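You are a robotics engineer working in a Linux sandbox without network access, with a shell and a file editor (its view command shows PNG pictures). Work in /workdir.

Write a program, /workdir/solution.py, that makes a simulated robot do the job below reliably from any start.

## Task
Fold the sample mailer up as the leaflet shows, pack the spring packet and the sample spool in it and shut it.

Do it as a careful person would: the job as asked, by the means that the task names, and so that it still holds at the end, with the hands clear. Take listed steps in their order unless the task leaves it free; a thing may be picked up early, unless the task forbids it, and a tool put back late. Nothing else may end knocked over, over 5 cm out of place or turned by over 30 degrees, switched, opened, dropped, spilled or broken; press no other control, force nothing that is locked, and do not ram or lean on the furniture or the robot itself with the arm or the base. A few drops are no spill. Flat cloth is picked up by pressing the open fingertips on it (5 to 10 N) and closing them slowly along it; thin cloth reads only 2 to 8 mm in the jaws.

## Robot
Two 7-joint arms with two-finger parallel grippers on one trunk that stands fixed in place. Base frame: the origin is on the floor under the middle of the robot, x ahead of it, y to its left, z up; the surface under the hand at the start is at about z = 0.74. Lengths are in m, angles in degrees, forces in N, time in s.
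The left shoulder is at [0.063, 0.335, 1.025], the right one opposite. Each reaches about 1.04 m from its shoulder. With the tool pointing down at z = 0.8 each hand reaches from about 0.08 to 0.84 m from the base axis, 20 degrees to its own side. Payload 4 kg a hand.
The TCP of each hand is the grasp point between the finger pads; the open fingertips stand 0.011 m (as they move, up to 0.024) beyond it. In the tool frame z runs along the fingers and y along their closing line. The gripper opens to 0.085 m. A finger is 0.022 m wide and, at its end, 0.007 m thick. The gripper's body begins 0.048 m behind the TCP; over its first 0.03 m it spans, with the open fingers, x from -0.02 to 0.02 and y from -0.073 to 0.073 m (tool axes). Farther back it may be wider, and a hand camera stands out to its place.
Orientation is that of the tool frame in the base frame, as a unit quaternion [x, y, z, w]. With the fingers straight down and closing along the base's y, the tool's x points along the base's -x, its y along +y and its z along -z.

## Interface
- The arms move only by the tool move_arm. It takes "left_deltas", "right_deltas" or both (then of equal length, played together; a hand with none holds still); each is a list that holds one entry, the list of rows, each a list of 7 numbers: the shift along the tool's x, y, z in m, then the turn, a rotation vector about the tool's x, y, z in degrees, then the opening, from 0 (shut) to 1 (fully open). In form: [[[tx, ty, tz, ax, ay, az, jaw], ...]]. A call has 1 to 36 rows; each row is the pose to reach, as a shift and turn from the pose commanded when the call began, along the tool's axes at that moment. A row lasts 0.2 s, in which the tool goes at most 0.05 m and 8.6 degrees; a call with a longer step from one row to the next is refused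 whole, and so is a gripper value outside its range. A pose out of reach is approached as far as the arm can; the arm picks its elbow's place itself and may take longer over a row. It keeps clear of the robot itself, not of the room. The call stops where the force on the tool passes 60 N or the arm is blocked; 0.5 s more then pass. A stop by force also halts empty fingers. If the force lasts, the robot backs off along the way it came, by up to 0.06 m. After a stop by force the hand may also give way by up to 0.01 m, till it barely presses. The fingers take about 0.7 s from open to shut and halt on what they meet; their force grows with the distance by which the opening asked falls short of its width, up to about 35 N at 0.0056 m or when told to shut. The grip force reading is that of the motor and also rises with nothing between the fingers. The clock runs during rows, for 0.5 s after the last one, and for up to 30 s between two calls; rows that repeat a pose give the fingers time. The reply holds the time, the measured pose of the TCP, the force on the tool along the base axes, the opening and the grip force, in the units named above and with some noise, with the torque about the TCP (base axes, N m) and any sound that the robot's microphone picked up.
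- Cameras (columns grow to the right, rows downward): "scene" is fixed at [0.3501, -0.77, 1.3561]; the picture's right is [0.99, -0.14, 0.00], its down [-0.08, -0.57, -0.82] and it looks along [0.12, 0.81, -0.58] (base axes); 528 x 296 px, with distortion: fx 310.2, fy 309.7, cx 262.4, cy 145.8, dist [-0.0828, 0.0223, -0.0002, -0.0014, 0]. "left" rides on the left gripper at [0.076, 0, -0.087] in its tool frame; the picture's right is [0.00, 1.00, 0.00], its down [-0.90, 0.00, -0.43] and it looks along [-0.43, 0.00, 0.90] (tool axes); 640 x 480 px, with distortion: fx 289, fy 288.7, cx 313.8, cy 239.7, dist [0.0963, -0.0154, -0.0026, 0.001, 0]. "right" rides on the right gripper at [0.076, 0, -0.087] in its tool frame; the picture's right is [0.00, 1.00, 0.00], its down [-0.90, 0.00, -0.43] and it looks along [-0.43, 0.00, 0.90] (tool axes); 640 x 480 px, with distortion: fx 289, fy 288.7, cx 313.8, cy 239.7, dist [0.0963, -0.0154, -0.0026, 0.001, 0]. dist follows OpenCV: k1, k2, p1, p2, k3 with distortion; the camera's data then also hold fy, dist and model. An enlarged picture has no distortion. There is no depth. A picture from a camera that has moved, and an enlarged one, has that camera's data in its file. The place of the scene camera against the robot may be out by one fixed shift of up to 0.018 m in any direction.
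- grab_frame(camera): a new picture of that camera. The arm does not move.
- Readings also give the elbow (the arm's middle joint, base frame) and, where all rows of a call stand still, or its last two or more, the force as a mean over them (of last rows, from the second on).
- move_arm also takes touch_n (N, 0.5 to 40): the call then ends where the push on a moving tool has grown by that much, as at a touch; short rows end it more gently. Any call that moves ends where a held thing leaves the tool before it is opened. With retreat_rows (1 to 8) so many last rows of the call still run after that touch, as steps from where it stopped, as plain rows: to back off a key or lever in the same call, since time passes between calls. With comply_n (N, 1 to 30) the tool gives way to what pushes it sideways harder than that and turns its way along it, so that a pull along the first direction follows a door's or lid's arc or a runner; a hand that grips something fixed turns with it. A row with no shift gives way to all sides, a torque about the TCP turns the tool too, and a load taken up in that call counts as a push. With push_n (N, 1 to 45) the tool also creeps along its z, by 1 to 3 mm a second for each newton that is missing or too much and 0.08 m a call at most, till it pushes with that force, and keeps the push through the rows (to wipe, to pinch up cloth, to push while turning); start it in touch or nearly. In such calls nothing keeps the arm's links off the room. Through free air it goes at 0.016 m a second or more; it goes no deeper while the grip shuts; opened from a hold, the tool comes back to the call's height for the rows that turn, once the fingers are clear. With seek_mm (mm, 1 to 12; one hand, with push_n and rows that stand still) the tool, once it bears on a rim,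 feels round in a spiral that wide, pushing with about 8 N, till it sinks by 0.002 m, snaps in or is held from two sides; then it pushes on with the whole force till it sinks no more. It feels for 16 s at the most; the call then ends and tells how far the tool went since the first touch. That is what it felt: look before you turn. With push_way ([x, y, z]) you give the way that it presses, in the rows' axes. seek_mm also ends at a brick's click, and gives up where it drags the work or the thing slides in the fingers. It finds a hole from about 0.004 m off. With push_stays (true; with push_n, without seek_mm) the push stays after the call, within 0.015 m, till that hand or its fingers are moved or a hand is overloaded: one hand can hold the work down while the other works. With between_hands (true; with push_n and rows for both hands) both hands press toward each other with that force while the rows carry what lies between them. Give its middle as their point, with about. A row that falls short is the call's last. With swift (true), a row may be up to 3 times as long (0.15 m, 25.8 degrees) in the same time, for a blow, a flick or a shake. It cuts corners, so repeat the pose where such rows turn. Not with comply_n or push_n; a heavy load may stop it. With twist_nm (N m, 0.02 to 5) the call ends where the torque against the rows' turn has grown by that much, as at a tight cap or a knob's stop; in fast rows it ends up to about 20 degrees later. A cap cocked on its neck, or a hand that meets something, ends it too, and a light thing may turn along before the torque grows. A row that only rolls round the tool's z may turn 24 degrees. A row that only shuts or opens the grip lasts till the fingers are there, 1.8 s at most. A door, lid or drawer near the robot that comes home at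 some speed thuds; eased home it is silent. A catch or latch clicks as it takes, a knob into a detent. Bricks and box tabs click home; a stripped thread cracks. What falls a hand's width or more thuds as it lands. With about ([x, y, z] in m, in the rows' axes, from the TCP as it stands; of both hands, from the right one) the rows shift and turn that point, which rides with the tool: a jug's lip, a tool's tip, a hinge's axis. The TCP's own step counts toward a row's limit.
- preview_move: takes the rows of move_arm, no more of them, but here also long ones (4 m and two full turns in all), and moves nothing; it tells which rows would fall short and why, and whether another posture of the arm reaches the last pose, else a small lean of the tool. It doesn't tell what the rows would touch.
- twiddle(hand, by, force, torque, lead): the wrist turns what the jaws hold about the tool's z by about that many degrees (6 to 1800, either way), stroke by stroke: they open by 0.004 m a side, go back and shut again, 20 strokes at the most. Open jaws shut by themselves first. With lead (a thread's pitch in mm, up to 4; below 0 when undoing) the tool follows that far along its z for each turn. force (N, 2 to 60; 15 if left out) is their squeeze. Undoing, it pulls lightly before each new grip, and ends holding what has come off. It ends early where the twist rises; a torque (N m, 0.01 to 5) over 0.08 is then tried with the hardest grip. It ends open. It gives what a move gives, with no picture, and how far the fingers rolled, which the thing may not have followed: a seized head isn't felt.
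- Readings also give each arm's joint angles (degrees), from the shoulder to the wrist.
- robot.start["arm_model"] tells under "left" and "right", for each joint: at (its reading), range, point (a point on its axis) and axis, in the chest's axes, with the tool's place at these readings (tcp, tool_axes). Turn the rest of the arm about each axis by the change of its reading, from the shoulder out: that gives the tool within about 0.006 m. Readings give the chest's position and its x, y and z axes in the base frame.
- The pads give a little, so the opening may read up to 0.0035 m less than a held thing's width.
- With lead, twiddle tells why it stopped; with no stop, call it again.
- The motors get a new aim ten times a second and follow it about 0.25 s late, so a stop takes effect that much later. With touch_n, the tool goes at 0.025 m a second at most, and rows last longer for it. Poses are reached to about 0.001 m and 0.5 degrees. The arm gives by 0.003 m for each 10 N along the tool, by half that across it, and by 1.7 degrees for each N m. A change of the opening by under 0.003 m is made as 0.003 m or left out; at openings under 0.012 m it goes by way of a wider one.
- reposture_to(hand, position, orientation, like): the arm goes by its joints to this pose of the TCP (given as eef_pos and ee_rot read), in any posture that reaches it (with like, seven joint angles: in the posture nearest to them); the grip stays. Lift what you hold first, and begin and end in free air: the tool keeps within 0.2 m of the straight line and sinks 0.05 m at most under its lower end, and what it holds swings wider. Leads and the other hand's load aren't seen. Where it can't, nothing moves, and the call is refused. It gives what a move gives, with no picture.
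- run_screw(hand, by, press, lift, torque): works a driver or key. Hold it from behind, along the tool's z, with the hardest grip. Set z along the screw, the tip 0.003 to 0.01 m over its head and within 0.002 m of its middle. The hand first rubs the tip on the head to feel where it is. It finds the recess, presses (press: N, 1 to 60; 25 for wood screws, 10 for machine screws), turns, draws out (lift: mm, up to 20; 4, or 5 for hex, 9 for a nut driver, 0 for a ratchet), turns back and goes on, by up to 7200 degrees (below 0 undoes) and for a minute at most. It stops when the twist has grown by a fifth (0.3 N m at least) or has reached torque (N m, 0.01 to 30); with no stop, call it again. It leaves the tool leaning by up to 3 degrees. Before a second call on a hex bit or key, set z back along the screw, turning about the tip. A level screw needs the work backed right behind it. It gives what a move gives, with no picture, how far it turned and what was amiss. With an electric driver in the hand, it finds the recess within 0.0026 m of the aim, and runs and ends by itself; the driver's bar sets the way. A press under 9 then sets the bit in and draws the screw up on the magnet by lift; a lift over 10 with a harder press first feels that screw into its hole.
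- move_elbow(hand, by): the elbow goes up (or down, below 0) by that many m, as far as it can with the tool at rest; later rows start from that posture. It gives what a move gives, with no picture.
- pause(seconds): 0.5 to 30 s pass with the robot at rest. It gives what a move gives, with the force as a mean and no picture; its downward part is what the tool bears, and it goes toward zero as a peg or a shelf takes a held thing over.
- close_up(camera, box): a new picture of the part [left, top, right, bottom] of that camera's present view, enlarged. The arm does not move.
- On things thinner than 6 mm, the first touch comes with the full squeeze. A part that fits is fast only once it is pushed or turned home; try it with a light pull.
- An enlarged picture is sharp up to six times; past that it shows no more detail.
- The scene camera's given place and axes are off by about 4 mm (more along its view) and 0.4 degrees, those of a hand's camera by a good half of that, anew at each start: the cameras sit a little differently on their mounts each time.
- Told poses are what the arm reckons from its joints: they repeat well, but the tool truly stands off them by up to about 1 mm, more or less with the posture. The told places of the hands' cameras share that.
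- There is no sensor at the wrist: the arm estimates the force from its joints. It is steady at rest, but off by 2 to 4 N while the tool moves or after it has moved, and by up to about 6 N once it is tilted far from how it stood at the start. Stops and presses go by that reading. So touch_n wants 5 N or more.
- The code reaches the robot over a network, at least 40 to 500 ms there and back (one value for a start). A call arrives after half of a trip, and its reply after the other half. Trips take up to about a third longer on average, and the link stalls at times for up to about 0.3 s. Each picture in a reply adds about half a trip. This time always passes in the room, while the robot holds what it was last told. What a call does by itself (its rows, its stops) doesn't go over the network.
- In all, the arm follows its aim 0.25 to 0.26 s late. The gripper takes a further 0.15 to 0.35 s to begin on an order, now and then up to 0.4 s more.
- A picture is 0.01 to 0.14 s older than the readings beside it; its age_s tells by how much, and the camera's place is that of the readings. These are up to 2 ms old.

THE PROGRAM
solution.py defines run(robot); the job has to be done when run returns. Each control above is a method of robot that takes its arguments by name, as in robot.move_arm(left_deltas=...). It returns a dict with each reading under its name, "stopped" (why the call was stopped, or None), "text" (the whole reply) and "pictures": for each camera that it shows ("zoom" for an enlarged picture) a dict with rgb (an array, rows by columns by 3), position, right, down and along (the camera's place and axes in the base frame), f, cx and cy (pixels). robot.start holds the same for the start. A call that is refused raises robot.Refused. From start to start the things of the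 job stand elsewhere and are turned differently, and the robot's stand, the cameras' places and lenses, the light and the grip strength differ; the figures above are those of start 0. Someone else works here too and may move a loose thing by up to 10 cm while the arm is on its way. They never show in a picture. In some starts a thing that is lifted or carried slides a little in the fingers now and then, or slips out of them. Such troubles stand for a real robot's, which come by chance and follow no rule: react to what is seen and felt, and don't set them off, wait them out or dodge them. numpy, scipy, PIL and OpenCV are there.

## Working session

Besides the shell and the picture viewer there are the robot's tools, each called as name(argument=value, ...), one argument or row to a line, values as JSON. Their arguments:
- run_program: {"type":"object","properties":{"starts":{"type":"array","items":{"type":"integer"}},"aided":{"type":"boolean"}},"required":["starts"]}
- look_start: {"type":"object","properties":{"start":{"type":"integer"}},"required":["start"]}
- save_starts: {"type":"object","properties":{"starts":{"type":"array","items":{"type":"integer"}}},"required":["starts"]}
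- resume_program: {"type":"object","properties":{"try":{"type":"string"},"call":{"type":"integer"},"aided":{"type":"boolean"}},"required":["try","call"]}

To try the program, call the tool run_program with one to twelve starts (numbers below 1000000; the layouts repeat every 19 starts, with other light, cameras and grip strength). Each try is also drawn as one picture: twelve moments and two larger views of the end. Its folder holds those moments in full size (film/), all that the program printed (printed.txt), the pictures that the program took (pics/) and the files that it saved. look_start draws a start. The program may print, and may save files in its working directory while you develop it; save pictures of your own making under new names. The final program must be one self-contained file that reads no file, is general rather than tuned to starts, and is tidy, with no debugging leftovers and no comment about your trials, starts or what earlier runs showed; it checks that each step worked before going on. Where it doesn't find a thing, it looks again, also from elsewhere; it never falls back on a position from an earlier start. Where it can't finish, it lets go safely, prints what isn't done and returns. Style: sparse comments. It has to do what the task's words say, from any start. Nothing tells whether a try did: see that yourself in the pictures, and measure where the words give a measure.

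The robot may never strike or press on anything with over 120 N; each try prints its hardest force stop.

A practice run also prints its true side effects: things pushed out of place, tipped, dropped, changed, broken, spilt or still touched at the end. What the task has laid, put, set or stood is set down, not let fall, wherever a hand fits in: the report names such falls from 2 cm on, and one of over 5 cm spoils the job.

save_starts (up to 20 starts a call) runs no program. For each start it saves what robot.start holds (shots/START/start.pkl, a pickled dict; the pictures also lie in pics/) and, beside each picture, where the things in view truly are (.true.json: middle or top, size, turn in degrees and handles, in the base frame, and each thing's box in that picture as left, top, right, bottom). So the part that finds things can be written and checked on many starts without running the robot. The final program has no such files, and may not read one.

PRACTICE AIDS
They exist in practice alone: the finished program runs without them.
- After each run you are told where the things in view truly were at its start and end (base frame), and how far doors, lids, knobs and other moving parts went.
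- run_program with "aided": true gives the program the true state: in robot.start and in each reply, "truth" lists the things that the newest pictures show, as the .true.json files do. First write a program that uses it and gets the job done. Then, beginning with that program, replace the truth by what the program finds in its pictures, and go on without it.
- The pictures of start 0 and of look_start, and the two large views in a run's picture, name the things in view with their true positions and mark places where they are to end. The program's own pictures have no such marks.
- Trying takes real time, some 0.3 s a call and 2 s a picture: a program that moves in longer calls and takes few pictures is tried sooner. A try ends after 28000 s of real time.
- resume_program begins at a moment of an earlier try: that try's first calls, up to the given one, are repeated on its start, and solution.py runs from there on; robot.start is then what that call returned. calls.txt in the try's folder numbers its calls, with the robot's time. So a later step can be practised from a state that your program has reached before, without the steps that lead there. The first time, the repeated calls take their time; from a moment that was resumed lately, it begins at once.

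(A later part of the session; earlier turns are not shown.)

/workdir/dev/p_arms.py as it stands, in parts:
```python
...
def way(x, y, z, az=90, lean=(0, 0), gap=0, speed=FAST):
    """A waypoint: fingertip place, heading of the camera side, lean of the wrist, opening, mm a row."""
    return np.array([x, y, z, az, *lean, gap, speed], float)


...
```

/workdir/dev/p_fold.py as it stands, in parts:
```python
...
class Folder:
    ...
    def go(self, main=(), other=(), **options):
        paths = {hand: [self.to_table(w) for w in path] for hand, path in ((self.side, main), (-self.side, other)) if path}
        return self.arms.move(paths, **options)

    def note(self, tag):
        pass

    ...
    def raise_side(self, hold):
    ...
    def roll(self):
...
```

```bash
cd /workdir; cat dev/p_fold.py; cat dev/aid.py; cat dev/e7.py
```

```text
HOME_JOINTS = [0, 20, 0, 100, 0, 60, 0]
WORK = np.array([0., 500, 0])


class Folder:
    """Folding moves, written in the mailer's frame for the right hand and mirrored for the left."""

    def __init__(self, arms):
        self.arms = arms
        self.place = np.zeros(3)
        self.side = RIGHT

    def to_table(self, w):
        w = w.copy()
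        if self.side == LEFT:
            w[[0, 3, 4]] = -w[0], 180 - w[3], -w[4]
        spin = turn([0, 0, self.place[2]])[:2, :2]
        w[:2], w[3], w[4:6] = self.place[:2] + spin @ w[:2], w[3] + self.place[2], spin @ w[4:6]
        return w

    def go(self, main=(), other=(), **options):
        paths = {hand: [self.to_table(w) for w in path] for hand, path in ((self.side, main), (-self.side, other)) if path}
        return self.arms.move(paths, **options)

    def note(self, tag):
        pass

    @staticmethod
    def press(x, y, az, lean, gap, depth, top=90, drag=(0, 0)):
        low = 3 + 11 * sin(np.hypot(*lean))
        return [way(x, y, top, az, lean, gap), way(x, y, low + 6, az, lean, gap),
                way(x + drag[0], y + drag[1], low - depth, az, lean, gap, 8)]

    @staticmethod
    def edge_lift(hinge, out, length, az, depth=19):
        def arc(angle, inset, speed=SLOW):
            reach = length - inset
            return way(*(np.array(hinge) + np.array(out) * (11 + reach * cos(angle))),
                       reach * sin(angle) + 0.1 * max(inset, 0) - 0.4, az, speed=speed)
        above = arc(0, -8, FAST) + [0, 0, 14, 0, 0, 0, 0, 0]
        return ([above + [0, 0, 80, 0, 0, 0, 0, 0], above, arc(0, -8, 8)],
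                [arc(0, depth), arc(25, depth), arc(45, depth - 6), arc(62, 7), arc(45, -12, MID), arc(3, -12, MID)])

    def front_wall(self):
        ready, lift = self.edge_lift((-30, -56.5), (0, -1), 63, 270)
        self.go(self.press(-30, 22, 90, (0, 22), 50, 26, drag=(4, -6)), ready)
        self.go(other=lift)
        self.note('lifted')
        self.go(other=[way(-30, y, z, 270, (0, -18), speed=v)
                       for y, z, v in ((-132, 5, MID), (-110, 18, 8), (-72, 34, MID), (-45, 40, MID), (-25, 31, SLOW))])
        self.note('over')
        self.go(other=[way(-30, -70, 50, 270, (0, -18), speed=MID), way(-30, -110, 85, 270, (0, -18))])

    def back_wall(self):
        ready, lift = self.edge_lift((0, 229.2), (0, 1), 57, 90)
        self.go([way(-30, 22, 40, 90, (0, 22), 50, MID)] + ready)
        self.go(other=[way(0, 0, 90, 270, (0, -18), 50)] + self.press(0, 145, 270, (0, -28), 50, 24, 50, drag=(4, 6)))
        self.go(lift)
        self.note('tuck')
        self.go([way(0, 315, 45, 90), way(0, 262, 45, 180, gap=70), way(0, 262, 2, 180, gap=70, speed=MID),
                 way(0, 247, 4, 180, gap=70, speed=8), way(0, 232, 20, 180, gap=70, speed=8),
                 way(0, 229, 27, 180, gap=20), way(0, 229, 27, 180), way(0, 229, 27, 180)])
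        self.note('pinched')
        self.go(other=[way(0, 145, 25, 270, (0, -28), 50, MID)] + self.press(0, 0, 270, (0, -15), 50, 18, 25))

        def swing(angle, gap=0, up=0):
            return way(0, 56.5 + 174.5 * cos(angle), 27 + up + 174.5 * sin(angle), 180, gap=gap, speed=25)
        self.go([swing(a) for a in (10, 20, 30, 40, 50, 60, 70, 80, 70, 60, 50, 42)])
        self.note('raised')
        self.go(other=[way(0, 0, 30, 270, (0, -15), 50, MID), way(0, 0, 75, 270, (0, -15), 50)] + self.press(-192, 0, 180, (-8, 0), 70, 20, 75))

        def shove(angle, s, lean, off=10):
            return way(-20, 56.5 + s * cos(angle) + off * sin(angle), s * sin(angle) - off * cos(angle), 180, (0, lean), speed=16)
        self.go([swing(42, 60), swing(42, 60, 40), way(0, 290, 185, 180, (0, 25)), way(-20, 280, 65, 180, (0, 55)),
                 shove(28, 150, 55), shove(50, 135, 55), shove(70, 115, 50), shove(90, 95, 45), shove(115, 85, 40, 7), shove(130, 80, 35, 5), shove(144, 80, 35, 4)])
        self.note('over')
        self.go([shove(120, 85, 40), shove(90, 95, 45), shove(50, 120, 55)])
        self.note('back')

    def ear(self, end, clamp=False):
        def at(x, y, gap, speed=FAST):
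            return way(x, end * y, 32, 180, (70, 0), gap, speed)
        self.go([at(175, 120, 44), at(116, 120, 44), at(116, 58, 44, 10), at(69, 57, 44, 10)] + [at(70, 54, 12)] * 3)
        self.note('ear c')
        if clamp:
            self.go(other=[self.anchor(12, z=2)] + [self.anchor(0, z=2)] * 5 + [self.anchor(0)])
        self.go([at(72, 56, 44), at(120, 58, 44, MID), at(175, 58, 44)])

    def turn_box(self):
        def on_front(s, gap, lean):
            return way(-40, -56.5 - s * sin(lean), 1.4 + s * cos(lean), 180, (0, -lean), gap, 30)
        self.go([way(-20, 260, 130, 180, (0, 40))],
                [way(-192, 0, 30, 180, (-8, 0), 70, MID), way(-170, -20, 90, 180, (0, 0), 70), on_front(90, 70, 18), on_front(35, 70, 18),
                 on_front(35, 10, 0), on_front(35, 0, 0), on_front(35, 0, 0)])
        begin, path = self.place.copy(), []
        for k in range(1, 13):
            self.place = begin + (WORK - begin) * k / 12
            path.append(self.to_table(on_front(35, 0, 0)))
        self.arms.move({-self.side: path})
        self.note('turned')

    def ears(self):
        self.ear(1)
        self.ear(-1)
        self.swap()
        self.ear(1)
        self.ear(-1)

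    def raise_side(self, hold):
        def at(x, z, lean, speed=MID):
            return way(x, 0, z, 270, (lean, 0), 0, speed)
        self.go([at(255, 60, 55, FAST), at(245, 11, 55, FAST)], [hold(9)])
        self.go([at(213, 9, 55)])
        self.note('under')
        self.go(other=[hold(0)])
        self.go([at(95 + 112 * cos(a) + 7 * sin(a), 112 * sin(a) - 6 * cos(a), 50) for a in (20, 40, 60, 80, 92)] + [at(150, 95, 45), at(195, 65, 40)])
        self.note('rest')

    def roll(self):
        def over(x, y, z, speed=8, gap=71):
            return fork(x, y, z, 168, (15, -32), gap, speed)
        self.go([fork(205, -20, 70, 225, (30, -10), 85), fork(160, -25, 92, 190, (22, -20), 85, MID), over(112, -25, 96, MID, 85), over(108, -2, 94, 4), over(83, 0, 91)])
        self.note('break')
        self.go([over(66, 1, 79, 4), over(62, 2, 68, 4), over(62, 2, 60, 4)])
        self.note('flat')
        self.go([fork(62, 0, 57, 205, (25, -22), 85, 10), fork(62, -4, 54, 250, (28, -12), 80, 10), fork(62, -6, 52, 270, (25, -5), 42, 10),
                 fork(62, -8, 40, 270, (10, -5), 35, 4), fork(68, -8, 25, 270, (0, -5), 27, 4), fork(62, -8, 10, 270, (0, -5), 33, 4)])
        self.note('down')
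        self.seat()

    def home(self, hand):
        position, axes = tool_pose(way(330 * hand, 470, 260, gap=85))
        self.arms.reply = self.arms.robot.reposture_to(
            hand=NAME[hand], position=position.tolist(), orientation=Rot.from_matrix(axes).as_quat().tolist(), like=HOME_JOINTS)
        self.arms.sync(hand, 90, self.arms.at[hand][6])

    def turn_blank(self):
        begin = self.place.copy()
        self.side = RIGHT if wrap(begin[2]) < 0 else LEFT
        goal = np.array([-45. * self.side, 435, -90 * self.side])

        def corner(place, sx, sy, out, z, az, speed):
            x, y, _ = turn([0, 0, place[2]]) @ [sx * (153 + out), sy * (64.5 + out), 0]
            return way(place[0] + x, place[1] + y, z, az + place[2], speed=speed)

        def reach(grip):
            return max(np.hypot(*(corner(begin, h * grip[0], h * grip[1], 0, 0, 0, 0)[:2] - [335 * h, 63])) for h in NAME)
        sx, sy = min(((1, self.side), (-1, self.side)), key=reach)
        middle = (begin[2] + goal[2]) / 2
        az = 90 + wrap(middle - 90, 180) - middle
        self.arms.move({h: [corner(begin, h * sx, h * sy, out, z, az, v) for out, z, v in ((12, 70, FAST), (12, 12, FAST), (12, -0.2, 6), (-0.5, -0.2, 4))] for h in NAME})
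        self.note('caged')
        self.arms.move({h: [corner(begin + (goal - begin) * k / 16, h * sx, h * sy, -0.5, -0.2, az, 25) for k in range(1, 17)] for h in NAME})
        self.note('turned')
        self.arms.move({h: [corner(goal, h * sx, h * sy, out, z, az, v) for out, z, v in ((6, 0.5, 5), (6, 90, FAST))] + [way(200 * h, 435, 120, 90)] for h in NAME})
        self.place = goal

    def swap(self):
        self.side = -self.side
        self.go([way(40, -56.5, 36, 0, (25, 0))], [way(-150, -20, 100, 270, (-10, -14), 30), way(-90, 14, 85, 270, (0, -14), 30), way(-90, 28, 14, 270, (0, -14), 30)] + [self.anchor(12, z=12)] * 3 + [self.anchor(12)])
        self.go([way(40, -56.5, 36, 0, (25, 0), 50), way(60, -56.5, 90, 0, (25, 0), 50), way(230, -40, 90, 90, (30, 0), 44), way(200, 100, 50, 180, (70, 0), 44)])
        self.note('swapped')

    @staticmethod
    def anchor(gap, tilt=0, z=-13):
        return way(-90, 28, z, 270, (-tilt, -14), gap, 8)

    def seat(self):
        def at(z, lean, gap):
            return way(min(90, 94.5 - gap / 2) - lean / 4, -8, z, 270, (lean, -5), gap, 2)
        self.arms.clicks = 0
        self.go([at(10, 0, 22)] * 2 + [at(10, 0, 11)] * 3)
        self.note('shut')
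        for _ in range(3):
            self.go([at(12, 7, 15)] * 2 + [at(12, 7, 0)] * 3 + [at(9, -3, 0)])
            self.note('rocked')
            if self.arms.clicks >= 2:
                return

    def second_side(self):
        def hold(tilt):
            return way(-90 - tilt / 5, -8, 8, 270, (-tilt, -5), 0, 8)
        self.side = -self.side
        self.go([way(90, 28, 4, 270, (0, -14), 0, 8)] + [way(90, 28, 10, 270, (0, -14), 24)] * 3 + [way(90, 10, 90, 270, (0, -14), 24), way(190, 0, 90, 270, (30, 0))], [hold(0)])
        self.note('free')
        self.raise_side(hold)
        self.roll()

    @staticmethod
    def on_front(x, z, gap, speed=FAST):
        return way(x + np.sign(x) * (z - 40) * 0.4, -59, z, 90 - 90 * np.sign(x), (25 * np.sign(x), -3), gap, speed)

    def wing(self):
        def at(x, y, gap, speed=FAST):
            return way(x, y, 122, 180, (80, 0), gap, speed)
        self.go([at(190, 60, 44), at(175, 108, 44), at(122, 108, 44), at(122, 88, 44, 6), at(108, 63, 44, 6)])
        self.note('wing')
        self.go([at(58, 62, 44, 8)] + [at(54, 62, 5)] * 4)
        self.note('wing c')
        self.go([at(58, 62, 44)] * 2 + [at(110, 63, 44, MID), at(170, 50, 44)])
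        self.note('wing done')

    def wings(self):
        self.go([way(90, -8, 10, 270, (0, -5), 26)] * 3 + [way(90, -15, 95, 270, (0, -5), 26), way(190, -15, 120, 225, (40, 0), 44)])
        self.wing()
        self.go([way(170, -50, 110, 90, (40, 0), 44), self.on_front(50, 95, 44), self.on_front(50, 40, 44)] + [self.on_front(50, 40, 0)] * 3)
        self.side = -self.side
        self.go([way(90, -8, 10, 270, (0, -5), 26)] * 3 + [way(90, -15, 95, 270, (0, -5), 26), way(190, -15, 120, 225, (40, 0), 44)])
        self.wing()

    def shut(self):
        def on_lid(e, u, off):
            return 59 - u * cos(e) + off * sin(e), 64.4 + u * sin(e) + off * cos(e)

        def push(e, off=12, speed=10):
            return way(35, *on_lid(e, 85, off), 180, (65, 0), 0, speed)

        def rod(e, k, speed=10):
            return way(-35, *on_lid(e, 109.7 + 28 * cos(k) + 11 * sin(k), -28 * sin(k) + 11 * cos(k)), 0, (-75, 0), 0, speed)
        self.go([way(170, 95, 150, 180, (65, 0)), push(105, speed=FAST)] + [push(e) for e in (90, 75, 60, 45)])
        self.note('half')
        self.go(other=[self.on_front(-50, 40, 30)] * 3 + [self.on_front(-50, 80, 30), way(-130, -90, 100, 0, (-50, 0)), way(-110, -115, 150, 0, (-75, 0)), way(-35, -100, 175, 0, (-75, 0))])
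        self.note('ready')
        self.go([push(38)], [rod(38, k) for k in (20, 50, 80, 100, 115)])
        self.note('tuck')
        self.go([push(20, speed=5)], [rod(20, 113, 6)])
        self.note('in')
        self.go(other=[way(-35, -90, 95, 0, (-75, 0)), way(-170, -90, 120, 0, (-60, 0))])
        self.go([push(10, 8, 5), push(0, -8, 5)])
        self.note('pressed')
        self.go([push(0, 60), way(170, -20, 150, 180, (60, 0))])
        self.note('end')

np.set_printoptions(precision=1, suppress=True, linewidth=200)
SHORT = {'front wall':'F','back wall':'B','left front ear':'lfe','right front ear':'rfe','left back ear':'lbe','right back ear':'rbe','left outer wall':'lO','left wall top':'lT','left inner wall':'lI','right outer wall':'rO','right wall top':'rT','right inner wall':'rI','lid':'L','left lid wing':'lW','right lid wing':'rW','tuck flap':'K'}
def things(r): return {t['name']: t for t in r.get('truth', [])}
def true_place(r):
    th = things(r); m = th['sample mailer']; T = lambda p: complex(-p[1], p[0]) * 1000
    P, Q = [0], [T(m['centre'])]
    for k, v in {'front wall':-56.5j,'back wall':56.5j,'left outer wall':-93.3,'right outer wall':93.3}.items():
        if 'sample mailer '+k in th: P.append(v); Q.append(T(th['sample mailer '+k]['pivot']))
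    for s, n in ((1,'right'),(-1,'left')):
        if abs(th.get(f'sample mailer {n} outer wall',{'now':9})['now']) < 2:
            for k, v in (('wall top',156.3),('inner wall',163.2)):
                if f'sample mailer {n} {k}' in th: P.append(s*v); Q.append(T(th[f'sample mailer {n} {k}']['pivot']))
    P, Q = np.array(P), np.array(Q); a = m['yaw'] + 90
    if len(P) > 3: a += np.clip(wrap(np.degrees(np.angle(((Q-Q.mean())*(P-P.mean()).conj()).sum())) - a), -.5, .5)
    c = Q.mean() - P.mean() * np.exp(1j*np.radians(a))
    return np.array([c.real, c.imag, wrap(a)])
class Spy:
    def __init__(self, robot): self.r = robot; self.start = robot.start; self.Refused = robot.Refused
    def __getattr__(self, n):
        def f(**k):
            out = getattr(self.r, n)(**k)
            odd = [l[:230] for l in out['text'].split('\n') if re.search('sound|reach|heard|stopped|limit|short|click|thud', l)]
            if odd: print('   !', out.get('time'), *odd)
            return out
        return f
class Aid(Folder):
    def __init__(self, robot): super().__init__(Arms(Spy(robot)))
    def look(self, *a, **k): self.place = true_place(self.arms.reply)
    def note(self, tag):
        L = self.arms.reply; th = things(L); I = lambda v: ' '.join(str(int(round(x))) for x in v)
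        s = ' '.join(f"{v}={th['sample mailer '+k]['now']:.0f}" for k, v in SHORT.items() if 'sample mailer '+k in th and abs(th['sample mailer '+k]['now']) > 1)
        print(f"{tag} t={L['time']:.0f}", s, *(('off', true_place(L) - self.place, 'tilt', th['sample mailer']['tilt']) if 'sample mailer' in th else ()), 'FL', I(self.arms.force(LEFT)), 'FR', I(self.arms.force(RIGHT)), '| qL', I(L['left_joint angles']), 'qR', I(L['right_joint angles']), 'gaps %.1f %.1f' % (self.arms.gap(LEFT), self.arms.gap(RIGHT)))
    def begin(self):
        self.home(LEFT); self.home(RIGHT); self.look()
        x, y, _ = turn([0,0,self.place[2]]) @ [0,60,0] + self.place
        self.arms.move({RIGHT: [way(x, y-30, 330, 90, (0,-15), 85)]}); self.arms.robot.grab_frame(camera='right')
        self.arms.move({RIGHT: [way(250, 470, 200)]}); self.look(); self.note('seen %d' % len(things(self.arms.reply)))

    def peek(self, tag, span=230, z=50):
        c = self.arms.robot.start['pictures'].get('scene') if not hasattr(self, 'cam') and 'pictures' in self.arms.robot.start else getattr(self, 'cam', None)
        self.cam = c = c or self.arms.robot.grab_frame(camera='scene')['pictures']['scene']
        d = TABLE_ORIGIN + TABLE_AXES @ [*self.place[:2], z] / 1000 - c['position']; k = c['f'] / (d @ c['along'])
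        u, v, s = c['cx'] + k * d @ c['right'], c['cy'] + k * d @ c['down'], k * span / 1000
        r = self.arms.robot.close_up(camera='scene', box=[int(u - s), int(v - s * .7), int(u + s), int(v + s * .7)])
        self.arms.reply['truth'] = list({**things(self.arms.reply), **things(r)}.values()); self.note(tag)
def run(robot):
    S = Aid(robot); S.side=LEFT; S.place=WORK.copy(); S.arms.sync(LEFT,-90,22)
    w=S.to_table(S.anchor(0)); S.arms.at[RIGHT]=w; S.arms.aim[RIGHT]=tool_pose(w)
    def at(x,z,lean,gap,v=8): return way(x-gap/2*cos(lean),-8,z+gap/2*sin(lean),270,(lean,-5),gap,v)
    S.go([at(94.5,25,0,28),at(94.5,10,0,33)]); S.note('deep')
    S.go([at(94.5,10,0,22)]*2); S.note('22')
    S.go([at(94.5,10,0,16)]*2); S.note('16')
    S.go([at(94.5,10,0,11)]*2); S.note('11')
    S.go([at(90,10,0,0)]*3); S.note('0')
    S.go([at(90,12,8,0)]*2); S.note('rock')
    S.go([at(90,10,0,0)]*2); S.note('back')
    S.go([at(94.5,12,0,14)]*3); S.note('14')
    S.go([at(94.5,15,0,30)]*3); S.note('open')
```

```bash
cd /workdir/dev; cat sim.py; cat fake.py; cat t4.py t5.py; cat last.sh; cat ed.py
```

```text
import sys, pickle, time, mujoco
from fake import Fake
exec(open('p_arms.py').read()); exec(open('p_fold.py').read())
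np.set_printoptions(precision=1, suppress=True, linewidth=200)
def unit(v): v=np.asarray(v,float); return v/np.linalg.norm(v)
exec(open('kin.py').read())
ST = pickle.load(open('../shots/1/start.pkl','rb'))
KIN = {h: Kin(ST['arm_model'][h], np.array(ST['chest position'])) for h in ('left','right')}
def segdist(a,b,c,d):
    u=np.linspace(0,1,12)[:,None]; return np.linalg.norm((a+(b-a)*u)[:,None]-(c+(d-c)*u)[None],axis=2).min()
class Sim(Folder):
    quiet = False
    def __init__(self, load=None, err=(0,0,0), **kw):
        self.r = r = Fake(**{'box':(0.46,0,-90),**kw}); self.err = np.array(err,float)
        if load: r.load(f'/tmp/{load}.pkl')
        super().__init__(Arms(r)); self.look(); self.k = 0; self.gapmin = 999
        self.q = {h: np.array(ST[h+'_joint angles'])*[1,1,1,1,1,1,0] for h in KIN}
        if load: self.arms.at, self.arms.aim, self.q = pickle.load(open(f'/tmp/{load}.arm','rb'))
        G = {h:[g for g in range(r.m.ngeom) if r.m.geom(g).name.startswith(h)] for h in KIN}; step = r.step
        def st(*a):
            step(*a)
            if not self.quiet:
                x=r.d.geom_xpos; rb=r.m.geom_rbound
                for i in G['left']:
                    for j in G['right']:
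                        if np.linalg.norm(x[i]-x[j])-rb[i]-rb[j] < min(0.05,self.gapmin/1000): self.gapmin=min(self.gapmin,1000*mujoco.mj_geomDistance(r.m,r.d,i,j,0.2,None) or 999)
        r.step = st
    def keep(self, f):
        self.r.save(f'/tmp/{f}.pkl'); pickle.dump((self.arms.at,self.arms.aim,self.q),open(f'/tmp/{f}.arm','wb'))
    def true_place(self):
        b = self.r.d.body('base'); return np.array([-b.xpos[1]*1000, b.xpos[0]*1000, wrap(np.degrees(np.arctan2(b.xmat[3], b.xmat[0]))+90)])
    def look(self, *a, **k): self.place = self.true_place() + self.err
    def note(self, tag):
        r = self.r
        if self.quiet: r.snap(tag, True); return
        bad = {}; arm = 999
        for _, to in r.rows[self.k:]:
            for h,(p,R,j) in to.items():
                self.q[h], e = KIN[h].ik(p,R,self.q[h]); mg = np.minimum(self.q[h]-KIN[h].lim[:,0],KIN[h].lim[:,1]-self.q[h])
                if e>0.5 or mg.min()<6: bad[h]=(round(e),self.q[h].round().astype(int).tolist())
            P=[KIN[h].fk(self.q[h])[3] for h in KIN]; arm=min(arm,1000*segdist(P[0][3],P[0][5],P[1][3],P[1][5])-95)
        self.k = len(r.rows)
        print(f'{tag} t={r.d.time:.0f}', ' '.join(f'{k}={v:.0f}' for k,v in r.angles().items() if abs(v)>1), 'off',self.true_place()-self.place+self.err, 'tilt %.0f'%np.degrees(np.arccos(min(1,r.d.body('base').xmat[8]))), f'peak {r.peak:.0f} hands {self.gapmin:.0f} arms {arm:.0f}', 'LOCK'*int(r.d.eq_active[-2:].sum()), bad or '')
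        r.peak=0; self.gapmin=999; r.snap(tag)
"""Stand-in for the robot interface on top of my own model."""
import numpy as np, mujoco, pickle, json, glob, cv2, copy
from scipy.spatial.transform import Rotation as Rot
import model, draw
HANDS = ('left', 'right')
LONG = {'F':'front wall','B':'back wall','lfe':'left front ear','rfe':'right front ear','lbe':'left back ear','rbe':'right back ear','lO':'left outer wall','lT':'left wall top','lI':'left inner wall','rO':'right outer wall','rT':'right wall top','rI':'right inner wall','L':'lid','lW':'left lid wing','rW':'right lid wing','K':'tuck flap'}
def jaw_angle(gap): return np.arcsin(0.037 / 0.0575) - np.arcsin((0.037 - (0.0854 - gap) / 2) / 0.0575)
class Fake:
    class Refused(Exception): pass
    def __init__(self, box=(0.45, 0, -90), edge=0.3, ratio=0.55, stiff=1.0, packet=(0.45, -0.42, 0), spool=(0.45, 0.42, 0), **kw):
        self.m = m = model.build(edge, **kw); self.d = d = mujoco.MjData(m); self.edge = edge; self.ratio = ratio
        self.names = list(LONG); self.jid = np.array([m.joint(n).id for n in self.names]); self.qa = m.jnt_qposadr[self.jid]
        L = dict(F=180, B=180, fe=57, be=57, O=113, T=107, I=107, L=164, W=100, K=154)
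        self.tq = np.array([L.get(n) or L[n[1:]] for n in self.names]) / 180 * 0.2 * stiff
        self.hi = np.zeros(16); self.lo = np.zeros(16); self.rest = np.zeros(16)
        for n, (x, y, a), z in (('base', box, 0.7414), ('packet', packet, 0.749), ('spool', spool, 0.749)):
            d.joint(n).qpos[:] = [x, y, z, np.cos(np.radians(a) / 2), 0, 0, np.sin(np.radians(a) / 2)]
        self.cmd = {}; self.jaw = {}
        for h, y in (('left', 0.36), ('right', -0.36)): self.put(h, np.array([0.45, y, 1.05]), np.diag([1., -1, -1]), 1)
        self.frames = []; self.F = draw.faces(m); self.touched = {}; self.peak = 0; self.sound = []; self.rows = []
        self.step(0.2); self.start = self.reply()
    def put(self, h, p, R, j):
        a = self.m.joint(h + '0').qposadr[0]; self.d.qpos[a:a + 7] = self.m.qpos_spring[a:a + 7] = [*p, *np.roll(Rot.from_matrix(R).as_quat(), 1)]
        self.cmd[h] = (p, R, j); self.jaw[h] = j
    def bend(self, **kw):
        for n, top in kw.items():
            i = self.names.index(n); self.hi[i] = top; self.rest[i] = self.ratio * (top - 10); self.d.qpos[self.qa[i]] = np.radians(self.rest[i])
    def creases(self):
        m, d = self.m, self.d; a = np.degrees(d.qpos[self.qa])
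        self.hi = np.maximum(self.hi, a); self.lo = np.minimum(self.lo, a)
        self.rest = self.ratio * (np.maximum(self.hi - 10, 0) + np.minimum(self.lo + 10, 0))
        top = np.maximum(self.hi, -self.lo)
        m.jnt_stiffness[self.jid] = self.tq * np.interp(top, [15, 35, 180], [1.6, 1, 1.2]) / np.radians(np.maximum(top - self.ratio * np.maximum(top - 10, 0), 12))
        m.qpos_spring[self.qa] = np.radians(self.rest)
        for n, s in (('l', -1), ('r', 1)):
            e = m.equality(n + 'lock').id
            if not d.eq_active[e] and a[self.names.index(n + 'I')] > 45:
                b = d.body(n + 'I'); p = self.local(b.xpos + b.xmat.reshape(3, 3) @ [s * 0.0603, 0, 0])
                if self.latch and 83.5 < s * p[0] < 90 and p[2] < 5.3:
                    m.eq_data[e, 3:6] = [s * 0.0864, 0, 0.0039]; d.eq_active[e] = 1; self.sound.append('click, click'); self.hi[:2] = 168
    def local(self, p):
        b = self.d.body('base'); return (p - b.xpos) @ b.xmat.reshape(3, 3) * 1000 + [0, 0, 1.4]
    def force(self, h):
        a = self.m.joint(h + '0').dofadr[0]; return self.d.qfrc_constraint[a:a + 3].copy()
    def contacts(self, least=0.3):
        m, d = self.m, self.d; out = {}; f = np.zeros(6)
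        for i in range(d.ncon):
            mujoco.mj_contactForce(m, d, i, f)
            if f[0] > 0.05:
                c = d.contact[i]; k = tuple(sorted(m.geom(g).name or m.body(m.geom_bodyid[g]).name for g in c.geom))
                out[k] = (out.get(k, (0,))[0] + f[0], c.pos.copy())
        return {k: v for k, v in out.items() if v[0] > least}
    def step(self, t, to={}, stop=None):
        m, d = self.m, self.d; n = max(1, round(t / 0.02)); fr = {h: self.cmd[h] for h in to}; path = {}
        for h, (p, R, j) in to.items():
            u = np.arange(1, n + 1)[:, None] / n; r0 = Rot.from_matrix(fr[h][1])
            path[h] = np.c_[fr[h][0] + (p - fr[h][0]) * u, np.roll((r0 * Rot.from_rotvec((r0.inv() * Rot.from_matrix(R)).as_rotvec() * u)).as_quat(), 1, 1)]
            self.cmd[h] = (p, R, j)
        for k in range(n):
            for i, h in enumerate(HANDS):
                if h in path: a = m.joint(h + '0').qposadr[0]; m.qpos_spring[a:a + 7] = path[h][k]
                self.jaw[h] += np.clip(self.cmd[h][2] - self.jaw[h], -0.03, 0.03)
                d.ctrl[i] = jaw_angle(self.jaw[h] * 0.085 if self.jaw[h] > 1e-4 else -0.0056)
            self.creases(); mujoco.mj_step(m, d, 10)
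        for k, (f, _) in self.contacts().items():
            if any(x[:4] in ('left', 'righ') for x in k): self.touched[k] = max(self.touched.get(k, 0), f)
        self.peak = max(self.peak, *(np.linalg.norm(self.force(h)) for h in HANDS))
    def move_arm(self, left_deltas=None, right_deltas=None, touch_n=None, **kw):
        rows = {h: np.array(v[0], float) for h, v in zip(HANDS, (left_deltas, right_deltas)) if v}; base = dict(self.cmd); stopped = None
        for v in rows.values():
            w = np.vstack([np.zeros(7), v]); r = Rot.from_rotvec(w[:, 3:6], degrees=True)
            if len(v) > 36 or np.linalg.norm(np.diff(w[:, :3], axis=0), axis=1).max() > 0.05 or np.degrees((r[:-1].inv() * r[1:]).magnitude().max()) > 8.6 or v[:, 6].min() < 0 or v[:, 6].max() > 1: raise self.Refused('row')
        f0 = {h: self.force(h) for h in HANDS}
        for k in range(len(next(iter(rows.values())))):
            to = {h: (base[h][0] + base[h][1] @ v[k, :3], base[h][1] @ Rot.from_rotvec(v[k, 3:6], degrees=True).as_matrix(), v[k, 6]) for h, v in rows.items()}
            self.step(0.2, to); self.rows.append((len(self.frames), to))
            if self.every and len(self.rows) % self.every == 0: self.snap('.', quiet=True)
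            if any(np.linalg.norm(self.force(h)) > 60 for h in HANDS): stopped = 'force'
            if touch_n and any(np.linalg.norm(self.force(h) - f0[h]) > touch_n for h in rows): stopped = 'touch'
            if stopped:
                for h in HANDS: self.cmd[h] = (self.d.body(h).xpos.copy(), self.d.body(h).xmat.reshape(3, 3).copy(), self.cmd[h][2])
                break
        self.step(0.6); return self.reply(stopped)
    every = 0; latch = True
    def pause(self, seconds): self.step(min(seconds, 1)); return self.reply()
    def grab_frame(self, camera): return self.reply()
    def angles(self): return dict(zip(self.names, np.degrees(self.d.qpos[self.qa])))
    def reply(self, stopped=None):
        d = self.d; r = dict(time=round(d.time, 1), stopped=stopped, text='heard: ' + ' '.join(self.sound) if self.sound else ''); self.sound = []
        for h in HANDS:
            r[h + '_eef_pos'] = d.body(h).xpos.copy(); r[h + '_ee_rot'] = np.roll(d.body(h).xquat, -1); r[h + '_wrist_force'] = self.force(h).round(1).tolist()
            r[h + '_finger_gap'] = float(np.linalg.norm(d.site(h + '_a').xpos - d.site(h + '_b').xpos))
        r['truth'] = [dict(name='sample mailer ' + LONG[n], now=a) for n, a in self.angles().items()]
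        for n, b in (('sample mailer', 'base'), ('spring packet', 'packet'), ('sample spool', 'spool')):
            R = d.body(b).xmat; r['truth'].append(dict(name=n, centre=d.body(b).xpos.round(4).tolist(), yaw=round(float(np.degrees(np.arctan2(R[3], R[0]))), 1), tilt=round(float(np.degrees(np.arccos(min(R[8], 1)))))))
        return r
    def snap(self, tag, quiet=False):
        c = self.contacts(); self.frames.append((tag, self.d.geom_xpos.copy(), self.d.geom_xmat.copy(), self.d.body('base').xpos.copy(), [p for k, (f, p) in c.items() if 'table' not in k]))
        if quiet: return
        sh = lambda k: '/'.join(k).replace('left_', 'L.').replace('right_', 'R.')
        print('      now', ' '.join(f'{sh(k)}:{f:.0f}' for k, (f, _) in c.items() if f > 0.5 and ('table' not in k or '_' in k[0])), '| was', ' '.join(f'{sh(k)}:{f:.0f}' for k, f in self.touched.items() if f > 1.5 * c.get(k, (0,))[0] + 1))
        self.touched = {}
    def film(self, out, views=((200, 30),), pick=None, cols=4, span=0.36, off=(0, 0, 0.05), W=400, H=330):
        ims = []
        for tag, xp, xm, c, marks in (self.frames if pick is None else [self.frames[i] for i in pick]):
            for az, el in views:
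                im = draw.draw(self.m, xp, xm, self.F, c + off, az, el, span, W, H, marks, self.edge); cv2.putText(im, tag, (4, 14), 0, 0.5, (0, 0, 0), 1, cv2.LINE_AA); im[:, -1] = im[-1] = 0; ims.append(im)
        ims += [ims[0] * 0] * (-len(ims) % cols)
        cv2.imwrite(out, np.vstack([np.hstack(ims[i:i + cols]) for i in range(0, len(ims), cols)]))
    def save(self, f):
        d = self.d; pickle.dump((d.qpos, d.eq_active, self.m.eq_data, self.m.qpos_spring, self.hi, self.lo, self.cmd, self.jaw), open(f, 'wb'))
    def load(self, f):
        d = self.d; d.qpos[:], d.eq_active[:], self.m.eq_data[:], self.m.qpos_spring[:], self.hi, self.lo, self.cmd, self.jaw = pickle.load(open(f, 'rb'))
        self.step(0.1); self.start = self.reply()
exec(open('sim.py').read())
S=Sim('ears',mu_card=0.6,mu_pad=0.9); S.place=WORK.copy(); S.quiet=True
S.swap(); S.ear(-1); S.ear(1,True); S.raise_side(lambda t:S.anchor(0,t)); S.roll(); S.quiet=False; S.note('one'); S.keep('one'); S.second_side(); S.keep('two')
exec(open('sim.py').read())
S=Sim('two',mu_card=0.6,mu_pad=0.9); S.side=RIGHT; S.wings(); S.keep('wings'); S.shut()
S.r.film('/tmp/f.png',views=((140,20),),span=0.45,off=(0,0.0,0.09),cols=4,W=400,H=280,pick=[0,1,5,6,7,8,9,11])
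#!/bin/bash
for d in $(ls -d /workdir/runs/* | tail -${1:-1}); do echo "== $d"; grep -v '^\.\.\.' $d/printed.txt | cut -c1-${2:-260}; done
"""usage: python3 ed.py file < text ; replaces (or appends) the methods/functions given in text"""
import sys,re
f=sys.argv[1]; s=open(f).read(); new=sys.stdin.read()
ind=re.match(r'\n*( *)',new).group(1)
blocks=re.split(r'\n\n+(?=%s(?:def |@|class ))'%ind,new.strip('\n'))
for b in blocks:
    name=re.search(r'(?:def|class) (\w+)',b).group(1)
    m=re.search(r'^(%s@\w+\n)?%s(def|class) %s\b.*\n((%s .*|)\n)*'%(ind,ind,name,ind),s+'\n',re.M)
    gap='\n\n' if ind else '\n\n\n'
    s=s[:m.start()]+b+gap+s[m.end():] if m else s.rstrip('\n')+gap+b+'\n'
open(f,'w').write(s.rstrip('\n')+'\n')
```

```bash
cd /workdir/dev; cat model.py; cat vis.py; cat mont.py; cat t2.py t3.py
```

```text
"""Own offline model of the mailer and two floating grippers (from measurements)."""
import numpy as np, mujoco
T = 1.4
def rectp(x0, x1, y0, y1): return [(x0, y0), (x1, y0), (x1, y1), (x0, y1)]
def mir(P, sx=1, sy=1): return [(x * sx, y * sy) for x, y in P]
EAR = [(90, 60), (139, 60), (142, 63), (142, 101), (118, 115), (90, 117)]
WING = [(82, 121), (100, 125.5), (118, 141.5), (135, 168), (135, 202), (82, 221)]
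TUCK = [(-77, 229.2), (77, 229.2), (77, 266), (72, 280), (58, 286), (-58, 286), (-72, 280), (-77, 266)]
PANELS = {'base': (None, (0, 0), None, [rectp(-84, 84, -56.5, 56.5), rectp(88.5, 93.3, -56.5, 56.5), rectp(-93.3, -88.5, -56.5, 56.5)] + [mir(rectp(84, 88.5, *y), s) for s in (-1, 1) for y in ((-56.5, -41), (-18, 18), (41, 56.5))]),
          'F': ('base', (0, -56.5), (-1, 0), [rectp(-90, -10, -119.5, -56.5), rectp(10, 90, -119.5, -56.5), rectp(-10, 10, -110, -56.5)]),
          'B': ('base', (0, 56.5), (1, 0), [rectp(-90, 90, 56.5, 119.5)]),
          'L': ('B', (0, 119.5), (1, 0), [rectp(-82, 82, 119.5, 229.2)]),
          'K': ('L', (0, 229.2), (1, 0), [TUCK])}
for n, s in (('l', -1), ('r', 1)):
    PANELS[n + 'fe'] = ('F', (90 * s, -88), (0, -s), [mir(EAR, s, -1)])
    PANELS[n + 'be'] = ('B', (90 * s, 88), (0, -s), [mir(EAR, s)])
    PANELS[n + 'O'] = ('base', (93.3 * s, 0), (0, -s), [mir(rectp(93.3, 156.3, -57.5, 57.5), s)])
    PANELS[n + 'T'] = (n + 'O', (156.3 * s, 0), (0, -s), [mir(rectp(156.3, 163.2, -53.5, 53.5), s)])
    PANELS[n + 'I'] = (n + 'T', (163.2 * s, 0), (0, -s), [mir(rectp(163.2, 223.5, -52.3, 52.3), s)] + [mir(rectp(223.5, 226.5, 19, 40), s, t) for t in (-1, 1)])
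    PANELS[n + 'W'] = ('L', (82 * s, 170), (0, -s), [mir(WING, s)])

def build(edge=0.3, mu_table=0.4, mu_pad=0.75, mu_card=0.35, kh=1600):
    meshes = []
    def mesh(V):
        V = np.array(V, float); lo, hi = V.min(0), V.max(0)
        if len(V) == 8 and ((V == lo) | (V == hi)).all():
            return 'type="box" pos="%f %f %f" size="%f %f %f"' % (*((lo + hi) / 2000), *((hi - lo) / 2000))
        meshes.append('<mesh name="m%d" vertex="%s"/>' % (len(meshes), ' '.join('%.5f' % (v / 1000) for v in np.ravel(V))))
        return 'type="mesh" mesh="m%d"' % (len(meshes) - 1)
    def panel(n):
        par, o, ax, polys = PANELS[n]
        po = PANELS[par][1] if par else (0, 0)
        s = f'<body name="{n}" pos="{(o[0]-po[0])/1000} {(o[1]-po[1])/1000} 0">'
        s += f'<joint name="{n}" axis="{ax[0]} {ax[1]} 0" range="-60 179" armature="1e-4" damping="0.01" stiffness="1"/>' if par else '<freejoint name="base"/>'
        for P in polys:
            s += f'<geom {mesh([(x-o[0], y-o[1], z) for x, y in P for z in (-T, T)])} density="220" friction="{mu_card}"/>'
        return s + ''.join(panel(k) for k, v in PANELS.items() if v[0] == n) + '</body>'
    def prism(P, w): return mesh([(x, y, z) for y, z in P for x in (-w, w)])
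    def hand(h):
        G = f'priority="1" friction="{mu_pad}"'
        s = f'<body name="{h}" gravcomp="1">' + ''.join(f'<joint name="{h}{i}" type="slide" axis="{a}" stiffness="{kh}" damping="{kh*0.08}"/>' for i, a in enumerate(('1 0 0', '0 1 0', '0 0 1')))
        s += f'<joint name="{h}3" type="ball" stiffness="34" damping="2.7"/><inertial pos="0 0 0" mass="1.5" diaginertia=".02 .02 .02"/>'
        s += f'<geom name="{h}_palm" {mesh([(x,y,z-138.4) for x,y,z in [(a*b[0],c*b[1],b[2]) for a in (-1,1) for c in (-1,1) for b in ((20,20,75),(30,42,55),(37,25,30),(25,37,30))]])} {G}/>'
        s += f'<geom name="{h}_body" {mesh([(38*np.cos(a),38*np.sin(a),z) for a in np.arange(12)*np.pi/6 for z in (-100,-140)])} {G}/>'
        s += f'<geom name="{h}_wrist" {mesh([(46*np.cos(a),46*np.sin(a),z) for a in np.arange(12)*np.pi/6 for z in (-140,-360)])} {G}/>'
        for n, (x0, x1, y, z0, z1) in dict(box=(-56, -33, 17, -122, -85), cam=(60, 97, 20, -118, -80), vis=(35, 80, 45, -170, -135)).items():
            s += f'<geom name="{h}_{n}" {mesh([(x,v,z) for x in (x0,x1) for v in (-y,y) for z in (z0,z1)])} {G}/>'
        for f, q in (('a', '1 0 0 0'), ('b', '0 0 0 1')):
            n = h + '_' + f
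            s += f'''<body pos="0 0 -0.1384" quat="{q}"><body pos="0 0.0306 0.0549" gravcomp="1"><joint name="{n}" axis="1 0 0" range="0 48" armature="0.005" damping="0.25"/>
            <geom name="{n}_driver" {prism([(-5,-6),(-5,8),(36,3),(36,-10)],9)} mass=".01" {G}/>
            <body name="{n}c" pos="0 0.0315 -0.0041" gravcomp="1"><joint axis="1 0 0" range="-0.2 0" armature="0.001" solimplimit="0.95 0.99 0.001" solreflimit="0.005 1"/>
            <geom name="{n}_coupler" {prism([(-6,-4),(6,-5),(12,50),(6,54),(0,50),(-9,15)],12)} mass=".015" {G}/></body></body>
            <body pos="0 0.0132 0.0609" gravcomp="1"><joint axis="1 0 0" range="-17 48" armature="0.001" stiffness="0.05" springref="150" damping="0.00125"/>
            <geom name="{n}_link" {prism([(-7,0),(0,-7),(43,42),(42,49),(35,50)],19.5)} mass=".02" {G}/>
            <body name="{n}f" pos="0 0.055 0.0375" gravcomp="1"><joint axis="1 0 0" pos="0 -0.018 0.0065" range="-50 50" armature="0.001"/>
            <geom name="{n}_finger" {prism([(-24,3),(2,-6),(6,-2),(5,4),(-12.5,42),(-15,45),(-19,45),(-24,10)] if HULL else [(-24,3),(2,-6),(6,-2),(5,4),(-12.5,14),(-24,12)],7.5 if HULL else 13.5)} mass=".013" {G}/>
            <geom name="{n}_back" {prism([(-19,10),(-12.5,10),(-12.5,41),(-15,45),(-19,45)],7.5)} mass=".003" {G}/>
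            <geom name="{n}_pad" {prism(rectp(-25.5,-18.5,13.5,51),11)} mass=".004" {G}/><site name="{n}" pos="0 -0.0255 0.04"/></body></body></body>'''
        return (s + '</body>').replace('<geom ', '<geom contype="%d" conaffinity="%d" ' % ((2, 5) if h == 'left' else (4, 3)))
    body = panel('base') + hand('left') + hand('right')
    body += f'<body name="packet"><freejoint name="packet"/><geom {mesh([(x,y,z) for x in (-35,35) for y in (-21,21) for z in (-9,9)])} mass=".025" friction=".5"/></body>'
    body += f'<body name="spool"><freejoint name="spool"/><geom {mesh([(26*np.cos(a),26*np.sin(a),z) for a in np.arange(20)*np.pi/10 for z in (-9,9)])} mass=".025" friction=".5"/></body>'
    E = 'solimp="0.95 0.99 0.001" solref="0.005 1"'
    eq = ''.join(f'<connect anchor="0 0 0" body1="{h}_{f}f" body2="{h}_{f}c" {E}/>' for h in ('left', 'right') for f in 'ab') + ''.join(f'<joint joint1="{h}_a" joint2="{h}_b" {E}/>' for h in ('left', 'right'))
    eq += ''.join(f'<connect name="{n}lock" anchor="{s*0.0603} 0 0" body1="{n}I" body2="base" active="false" solref="0.02 1"/>' for n, s in (('l', -1), ('r', 1)))
    act = ''.join(f'<position name="{h}" joint="{h}_a" kp="60" forcerange="-3.8 3.8"/>' for h in ('left', 'right'))
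    xml = f'''<mujoco><option timestep="0.002" integrator="implicitfast" cone="elliptic" impratio="10"/>
    <default><geom solref="0.004 1" solimp="0.98 0.995 0.0005"/></default><asset>{''.join(meshes)}</asset>
    <worldbody><geom name="table" type="box" pos="{edge+0.4} 0 0.72" size="0.4 0.7 0.02" friction="{mu_table}"/>{body}</worldbody>
    <contact><exclude body1="lO" body2="lI"/><exclude body1="rO" body2="rI"/></contact>
    <equality>{eq}</equality><actuator>{act}</actuator></mujoco>'''
    return mujoco.MjModel.from_xml_string(xml)
HULL = True
import json,cv2,numpy as np
def load(f):
    c=json.load(open(f[:-4]+'.json'))
    c={k:(np.array(v,float) if isinstance(v,list) else v) for k,v in c.items()}
    c['rgb']=cv2.imread(f)[:,:,::-1].copy(); return c
def project(c,P):
    d=np.asarray(P,float)-c['position']
    z=d@c['along']; x=d@c['right']/z; y=d@c['down']/z
    if 'dist' in c:
        k1,k2,p1,p2,k3=c['dist']; r=x*x+y*y; g=1+k1*r+k2*r*r+k3*r**3
        x,y=x*g+2*p1*x*y+p2*(r+2*x*x), y*g+p1*(r+2*y*y)+2*p2*x*y
    return np.stack([c['cx']+c['f']*x,c['cy']+c.get('fy',c['f'])*y],-1)
def rect(c,o,yaw,x0,x1,y0,y1,res,z):
    a=np.radians(yaw); X,Y=np.meshgrid(np.arange(x0,x1,res),np.arange(y1,y0,-res))
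    P=np.stack([o[0]+X*np.cos(a)-Y*np.sin(a),o[1]+X*np.sin(a)+Y*np.cos(a),X*0+z],-1)
    uv=project(c,P).astype(np.float32)
    return cv2.remap(c['rgb'],uv[...,0],uv[...,1],cv2.INTER_CUBIC)
import sys,cv2,glob,numpy as np,os
# usage: mont.py out cols scale files...
out,cols,sc=sys.argv[1],int(sys.argv[2]),float(sys.argv[3])
ims=[]
for f in sys.argv[4:]:
    flip=f.endswith(':f'); f=f[:-2] if flip else f
    im=cv2.imread(f)
    if flip: im=im[::-1,::-1].copy()
    W,H=int(640*sc),int(480*sc)
    k=min(W/im.shape[1],H/im.shape[0])
    im=cv2.resize(im,None,fx=k,fy=k,interpolation=cv2.INTER_AREA if k<1 else cv2.INTER_CUBIC)[:H,:W]
    c=np.zeros((H,W,3),np.uint8); c[:im.shape[0],:im.shape[1]]=im
    cv2.putText(c,os.path.basename(f)[:-4],(4,14),0,0.45,(0,255,255),1)
    ims.append(c)
while len(ims)%cols: ims.append(ims[0]*0)
cv2.imwrite(out,np.vstack([np.hstack(ims[i:i+cols]) for i in range(0,len(ims),cols)]))
exec(open('sim.py').read())
S=Sim(box=(0.43,0.045,180)); S.front_wall(); S.back_wall(); S.keep('walls'); S.r.film('/tmp/f.png',views=((195,15),),pick=[1,3,4,5],span=0.55,off=(0,-0.07,0.1),cols=4,W=380,H=300)
exec(open('sim.py').read())
S=Sim('walls'); S.quiet=True; S.turn_box(); S.ear(1); S.ear(-1); S.keep('ears')
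```

```bash
cd /workdir/dev; python3 ed.py p_fold.py <<'EOF'
    def swap(self):
        self.side = -self.side
        self.go([way(40, -56.5, 36, 0, (25, 0))], [way(-150, -20, 100, -90, (-10, -14), 30), way(-90, 14, 85, -90, (0, -14), 30), way(-90, 28, 14, -90, (0, -14), 30)] + [self.anchor(12, z=12)] * 3 + [self.anchor(12)])
        self.go([way(40, -56.5, 36, 0, (25, 0), 50), way(60, -56.5, 90, 0, (25, 0), 50), way(230, -40, 90, 90, (30, 0), 44), way(200, 100, 50, 180, (70, 0), 44)])
        self.note('swapped')

    @staticmethod
    def anchor(gap, tilt=0, z=-13):
        return way(-90, 28, z, -90, (-tilt, -14), gap, 8)

    def second_side(self):
        def hold(tilt):
            return way(-90 - tilt / 5, -8, 8, -90, (-tilt, -5), 0, 8)
        self.side = -self.side
        self.go([way(90, 28, 4, 270, (0, -14), 0, 8)] + [way(90, 28, 10, 270, (0, -14), 24)] * 3 + [way(90, 10, 90, 270, (0, -14), 24), way(190, 0, 90, 270, (30, 0))], [hold(0)])
        self.note('free')
        self.raise_side(hold)
        self.roll()
EOF
ls /tmp/*.pkl; time python3 t4.py 2>&1 | cut -c1-330
```

```text
/tmp/ears.pkl
/tmp/one.pkl
/tmp/raised.pkl
/tmp/two.pkl
/tmp/walls.pkl
/tmp/wings.pkl
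one t=67 F=81 B=85 lfe=90 rfe=85 lbe=90 rbe=90 lO=91 lT=76 lI=105 K=44 off [-0.6  0.8 -0.4] tilt 0 peak 34 hands 999 arms 72  {'left': (0, [-11, 61, -75, 139, 119, 68, -61])}
      now base/lI:10 base/R.a_pad:18 base/R.b_pad:2 lO/lfe:1 lT/lfe:10 lI/lfe:9 lO/lbe:9 lI/lbe:18 rbe/R.a_pad:35 rbe/R.b_pad:35 lO/L.a_pad:35 lI/L.b_pad:33 rO/R.b_pad:10 | was F/L.a_pad:35 F/L.b_pad:34 rO/R.b_pad:39 L.b_finger/lfe:3 L.b_pad/lfe:9 lbe/L.a_finger:3 rW/R.box:1 lbe/L.a_pad:4 B/L.b_pad:5 base/R.b_pad:5 lI/L.a_pad:2 
free t=70 F=81 B=83 lfe=89 rfe=85 lbe=89 rbe=84 lO=89 lT=77 lI=104 K=44 off [-0.6  0.9 -0.4] tilt 0 peak 22 hands 50 arms 74  
      now base/lI:11 lO/lfe:1 lT/lfe:1 lI/lfe:12 lO/lbe:1 lI/lbe:14 lO/L.a_pad:35 lI/L.b_pad:33 | was base/R.a_pad:14 rbe/R.a_pad:35 rbe/R.b_pad:35 rO/R.b_pad:7
under t=73 F=81 B=82 lfe=89 rfe=85 lbe=89 rbe=84 lO=89 lT=77 lI=104 K=44 off [-1.6  1.  -0.3] tilt 8 peak 7 hands 999 arms 419  
      now base/lI:11 lT/lfe:3 lI/lfe:12 lO/lbe:3 lI/lbe:20 lO/L.a_pad:34 lI/L.b_pad:34 | was 
rest t=79 F=81 B=81 lfe=89 rfe=85 lbe=89 rbe=84 lO=89 lT=77 lI=104 rO=40 K=44 off [-0.4  1.1 -0.2] tilt 0 peak 6 hands 999 arms 347  
      now base/lI:10 lO/lfe:1 lT/lfe:1 lI/lfe:12 lO/lbe:1 lI/lbe:14 lO/L.a_pad:35 lI/L.b_pad:33 | was rI/R.a_finger:4 rI/R.b_pad:1
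break t=85 F=84 B=81 lfe=89 rfe=111 lbe=89 rbe=103 lO=90 lT=76 lI=104 rO=92 rT=15 rI=9 K=44 off [-1.5  3.7  0.7] tilt 0 peak 11 hands 51 arms 142  {'right': (0, [-11, 60, -74, 139, 119, 68, -62])}
      now base/lI:9 F/R.b_pad:2 lO/lfe:1 lI/lfe:12 rO/rfe:4 lO/lbe:1 lT/lbe:5 lI/lbe:14 rO/rbe:2 lO/L.a_pad:35 lI/L.b_pad:32 rI/R.a_pad:6 | was rI/R.a_finger:2 F/R.b_pad:5
flat t=88 F=84 B=81 lfe=89 rfe=102 lbe=89 rbe=99 lO=90 lT=76 lI=104 rO=92 rT=86 rI=7 K=44 off [-2.2  4.1  0.8] tilt 0 peak 15 hands 29 arms 133  
      now base/lI:11 lO/lfe:1 lI/lfe:12 rO/rfe:3 lO/lbe:1 lI/lbe:13 rO/rbe:1 rT/rbe:16 rI/rbe:3 lO/L.a_pad:36 lI/L.b_pad:32 rI/R.a_pad:14 | was 
down t=93 F=83 B=83 lfe=89 rfe=90 lbe=89 rbe=90 lO=89 lT=77 lI=104 rO=89 rT=91 rI=67 K=44 off [-0.7  3.5  0.5] tilt 0 peak 17 hands 34 arms 29  
      now base/lI:10 lO/lfe:1 lI/lfe:12 rT/rfe:2 lO/lbe:1 lI/lbe:14 rT/rbe:2 lO/L.a_pad:35 lI/L.b_pad:33 rO/R.b_link:2 rI/R.a_pad:2 | was rI/R.a_pad:14 rO/R.b_pad:7 rO/R.b_link:5
shut t=96 F=82 B=82 lfe=89 rfe=89 lbe=89 rbe=89 lO=89 lT=77 lI=104 rO=89 rT=84 rI=97 K=44 off [-0.9  3.4  0.4] tilt 0 peak 4 hands 41 arms 13 LOCK 
      now base/lI:10 lO/lfe:1 lI/lfe:12 rI/rfe:1 lO/lbe:1 lI/lbe:14 rI/rbe:1 lO/L.a_pad:35 lI/L.b_pad:33 rO/R.b_pad:3 rI/R.a_pad:3 | was rO/R.b_pad:8 rI/R.a_pad:9
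rocked t=98 F=82 B=82 lfe=89 rfe=90 lbe=89 rbe=90 lO=89 lT=77 lI=104 rO=91 rT=87 rI=94 K=44 off [-0.8  3.1  0.3] tilt 0 peak 8 hands 49 arms -16 LOCK 
      now base/lI:10 base/rI:26 lO/lfe:1 lI/lfe:13 rO/rfe:5 rT/rfe:2 rI/rfe:1 lO/lbe:1 lI/lbe:14 rO/rbe:6 rT/rbe:2 rI/rbe:1 lO/L.a_pad:35 lI/L.b_pad:33 rO/R.b_pad:34 rI/R.a_pad:35 | was 
real	0m10.565s
user	0m10.532s
sys	0m0.096s
```

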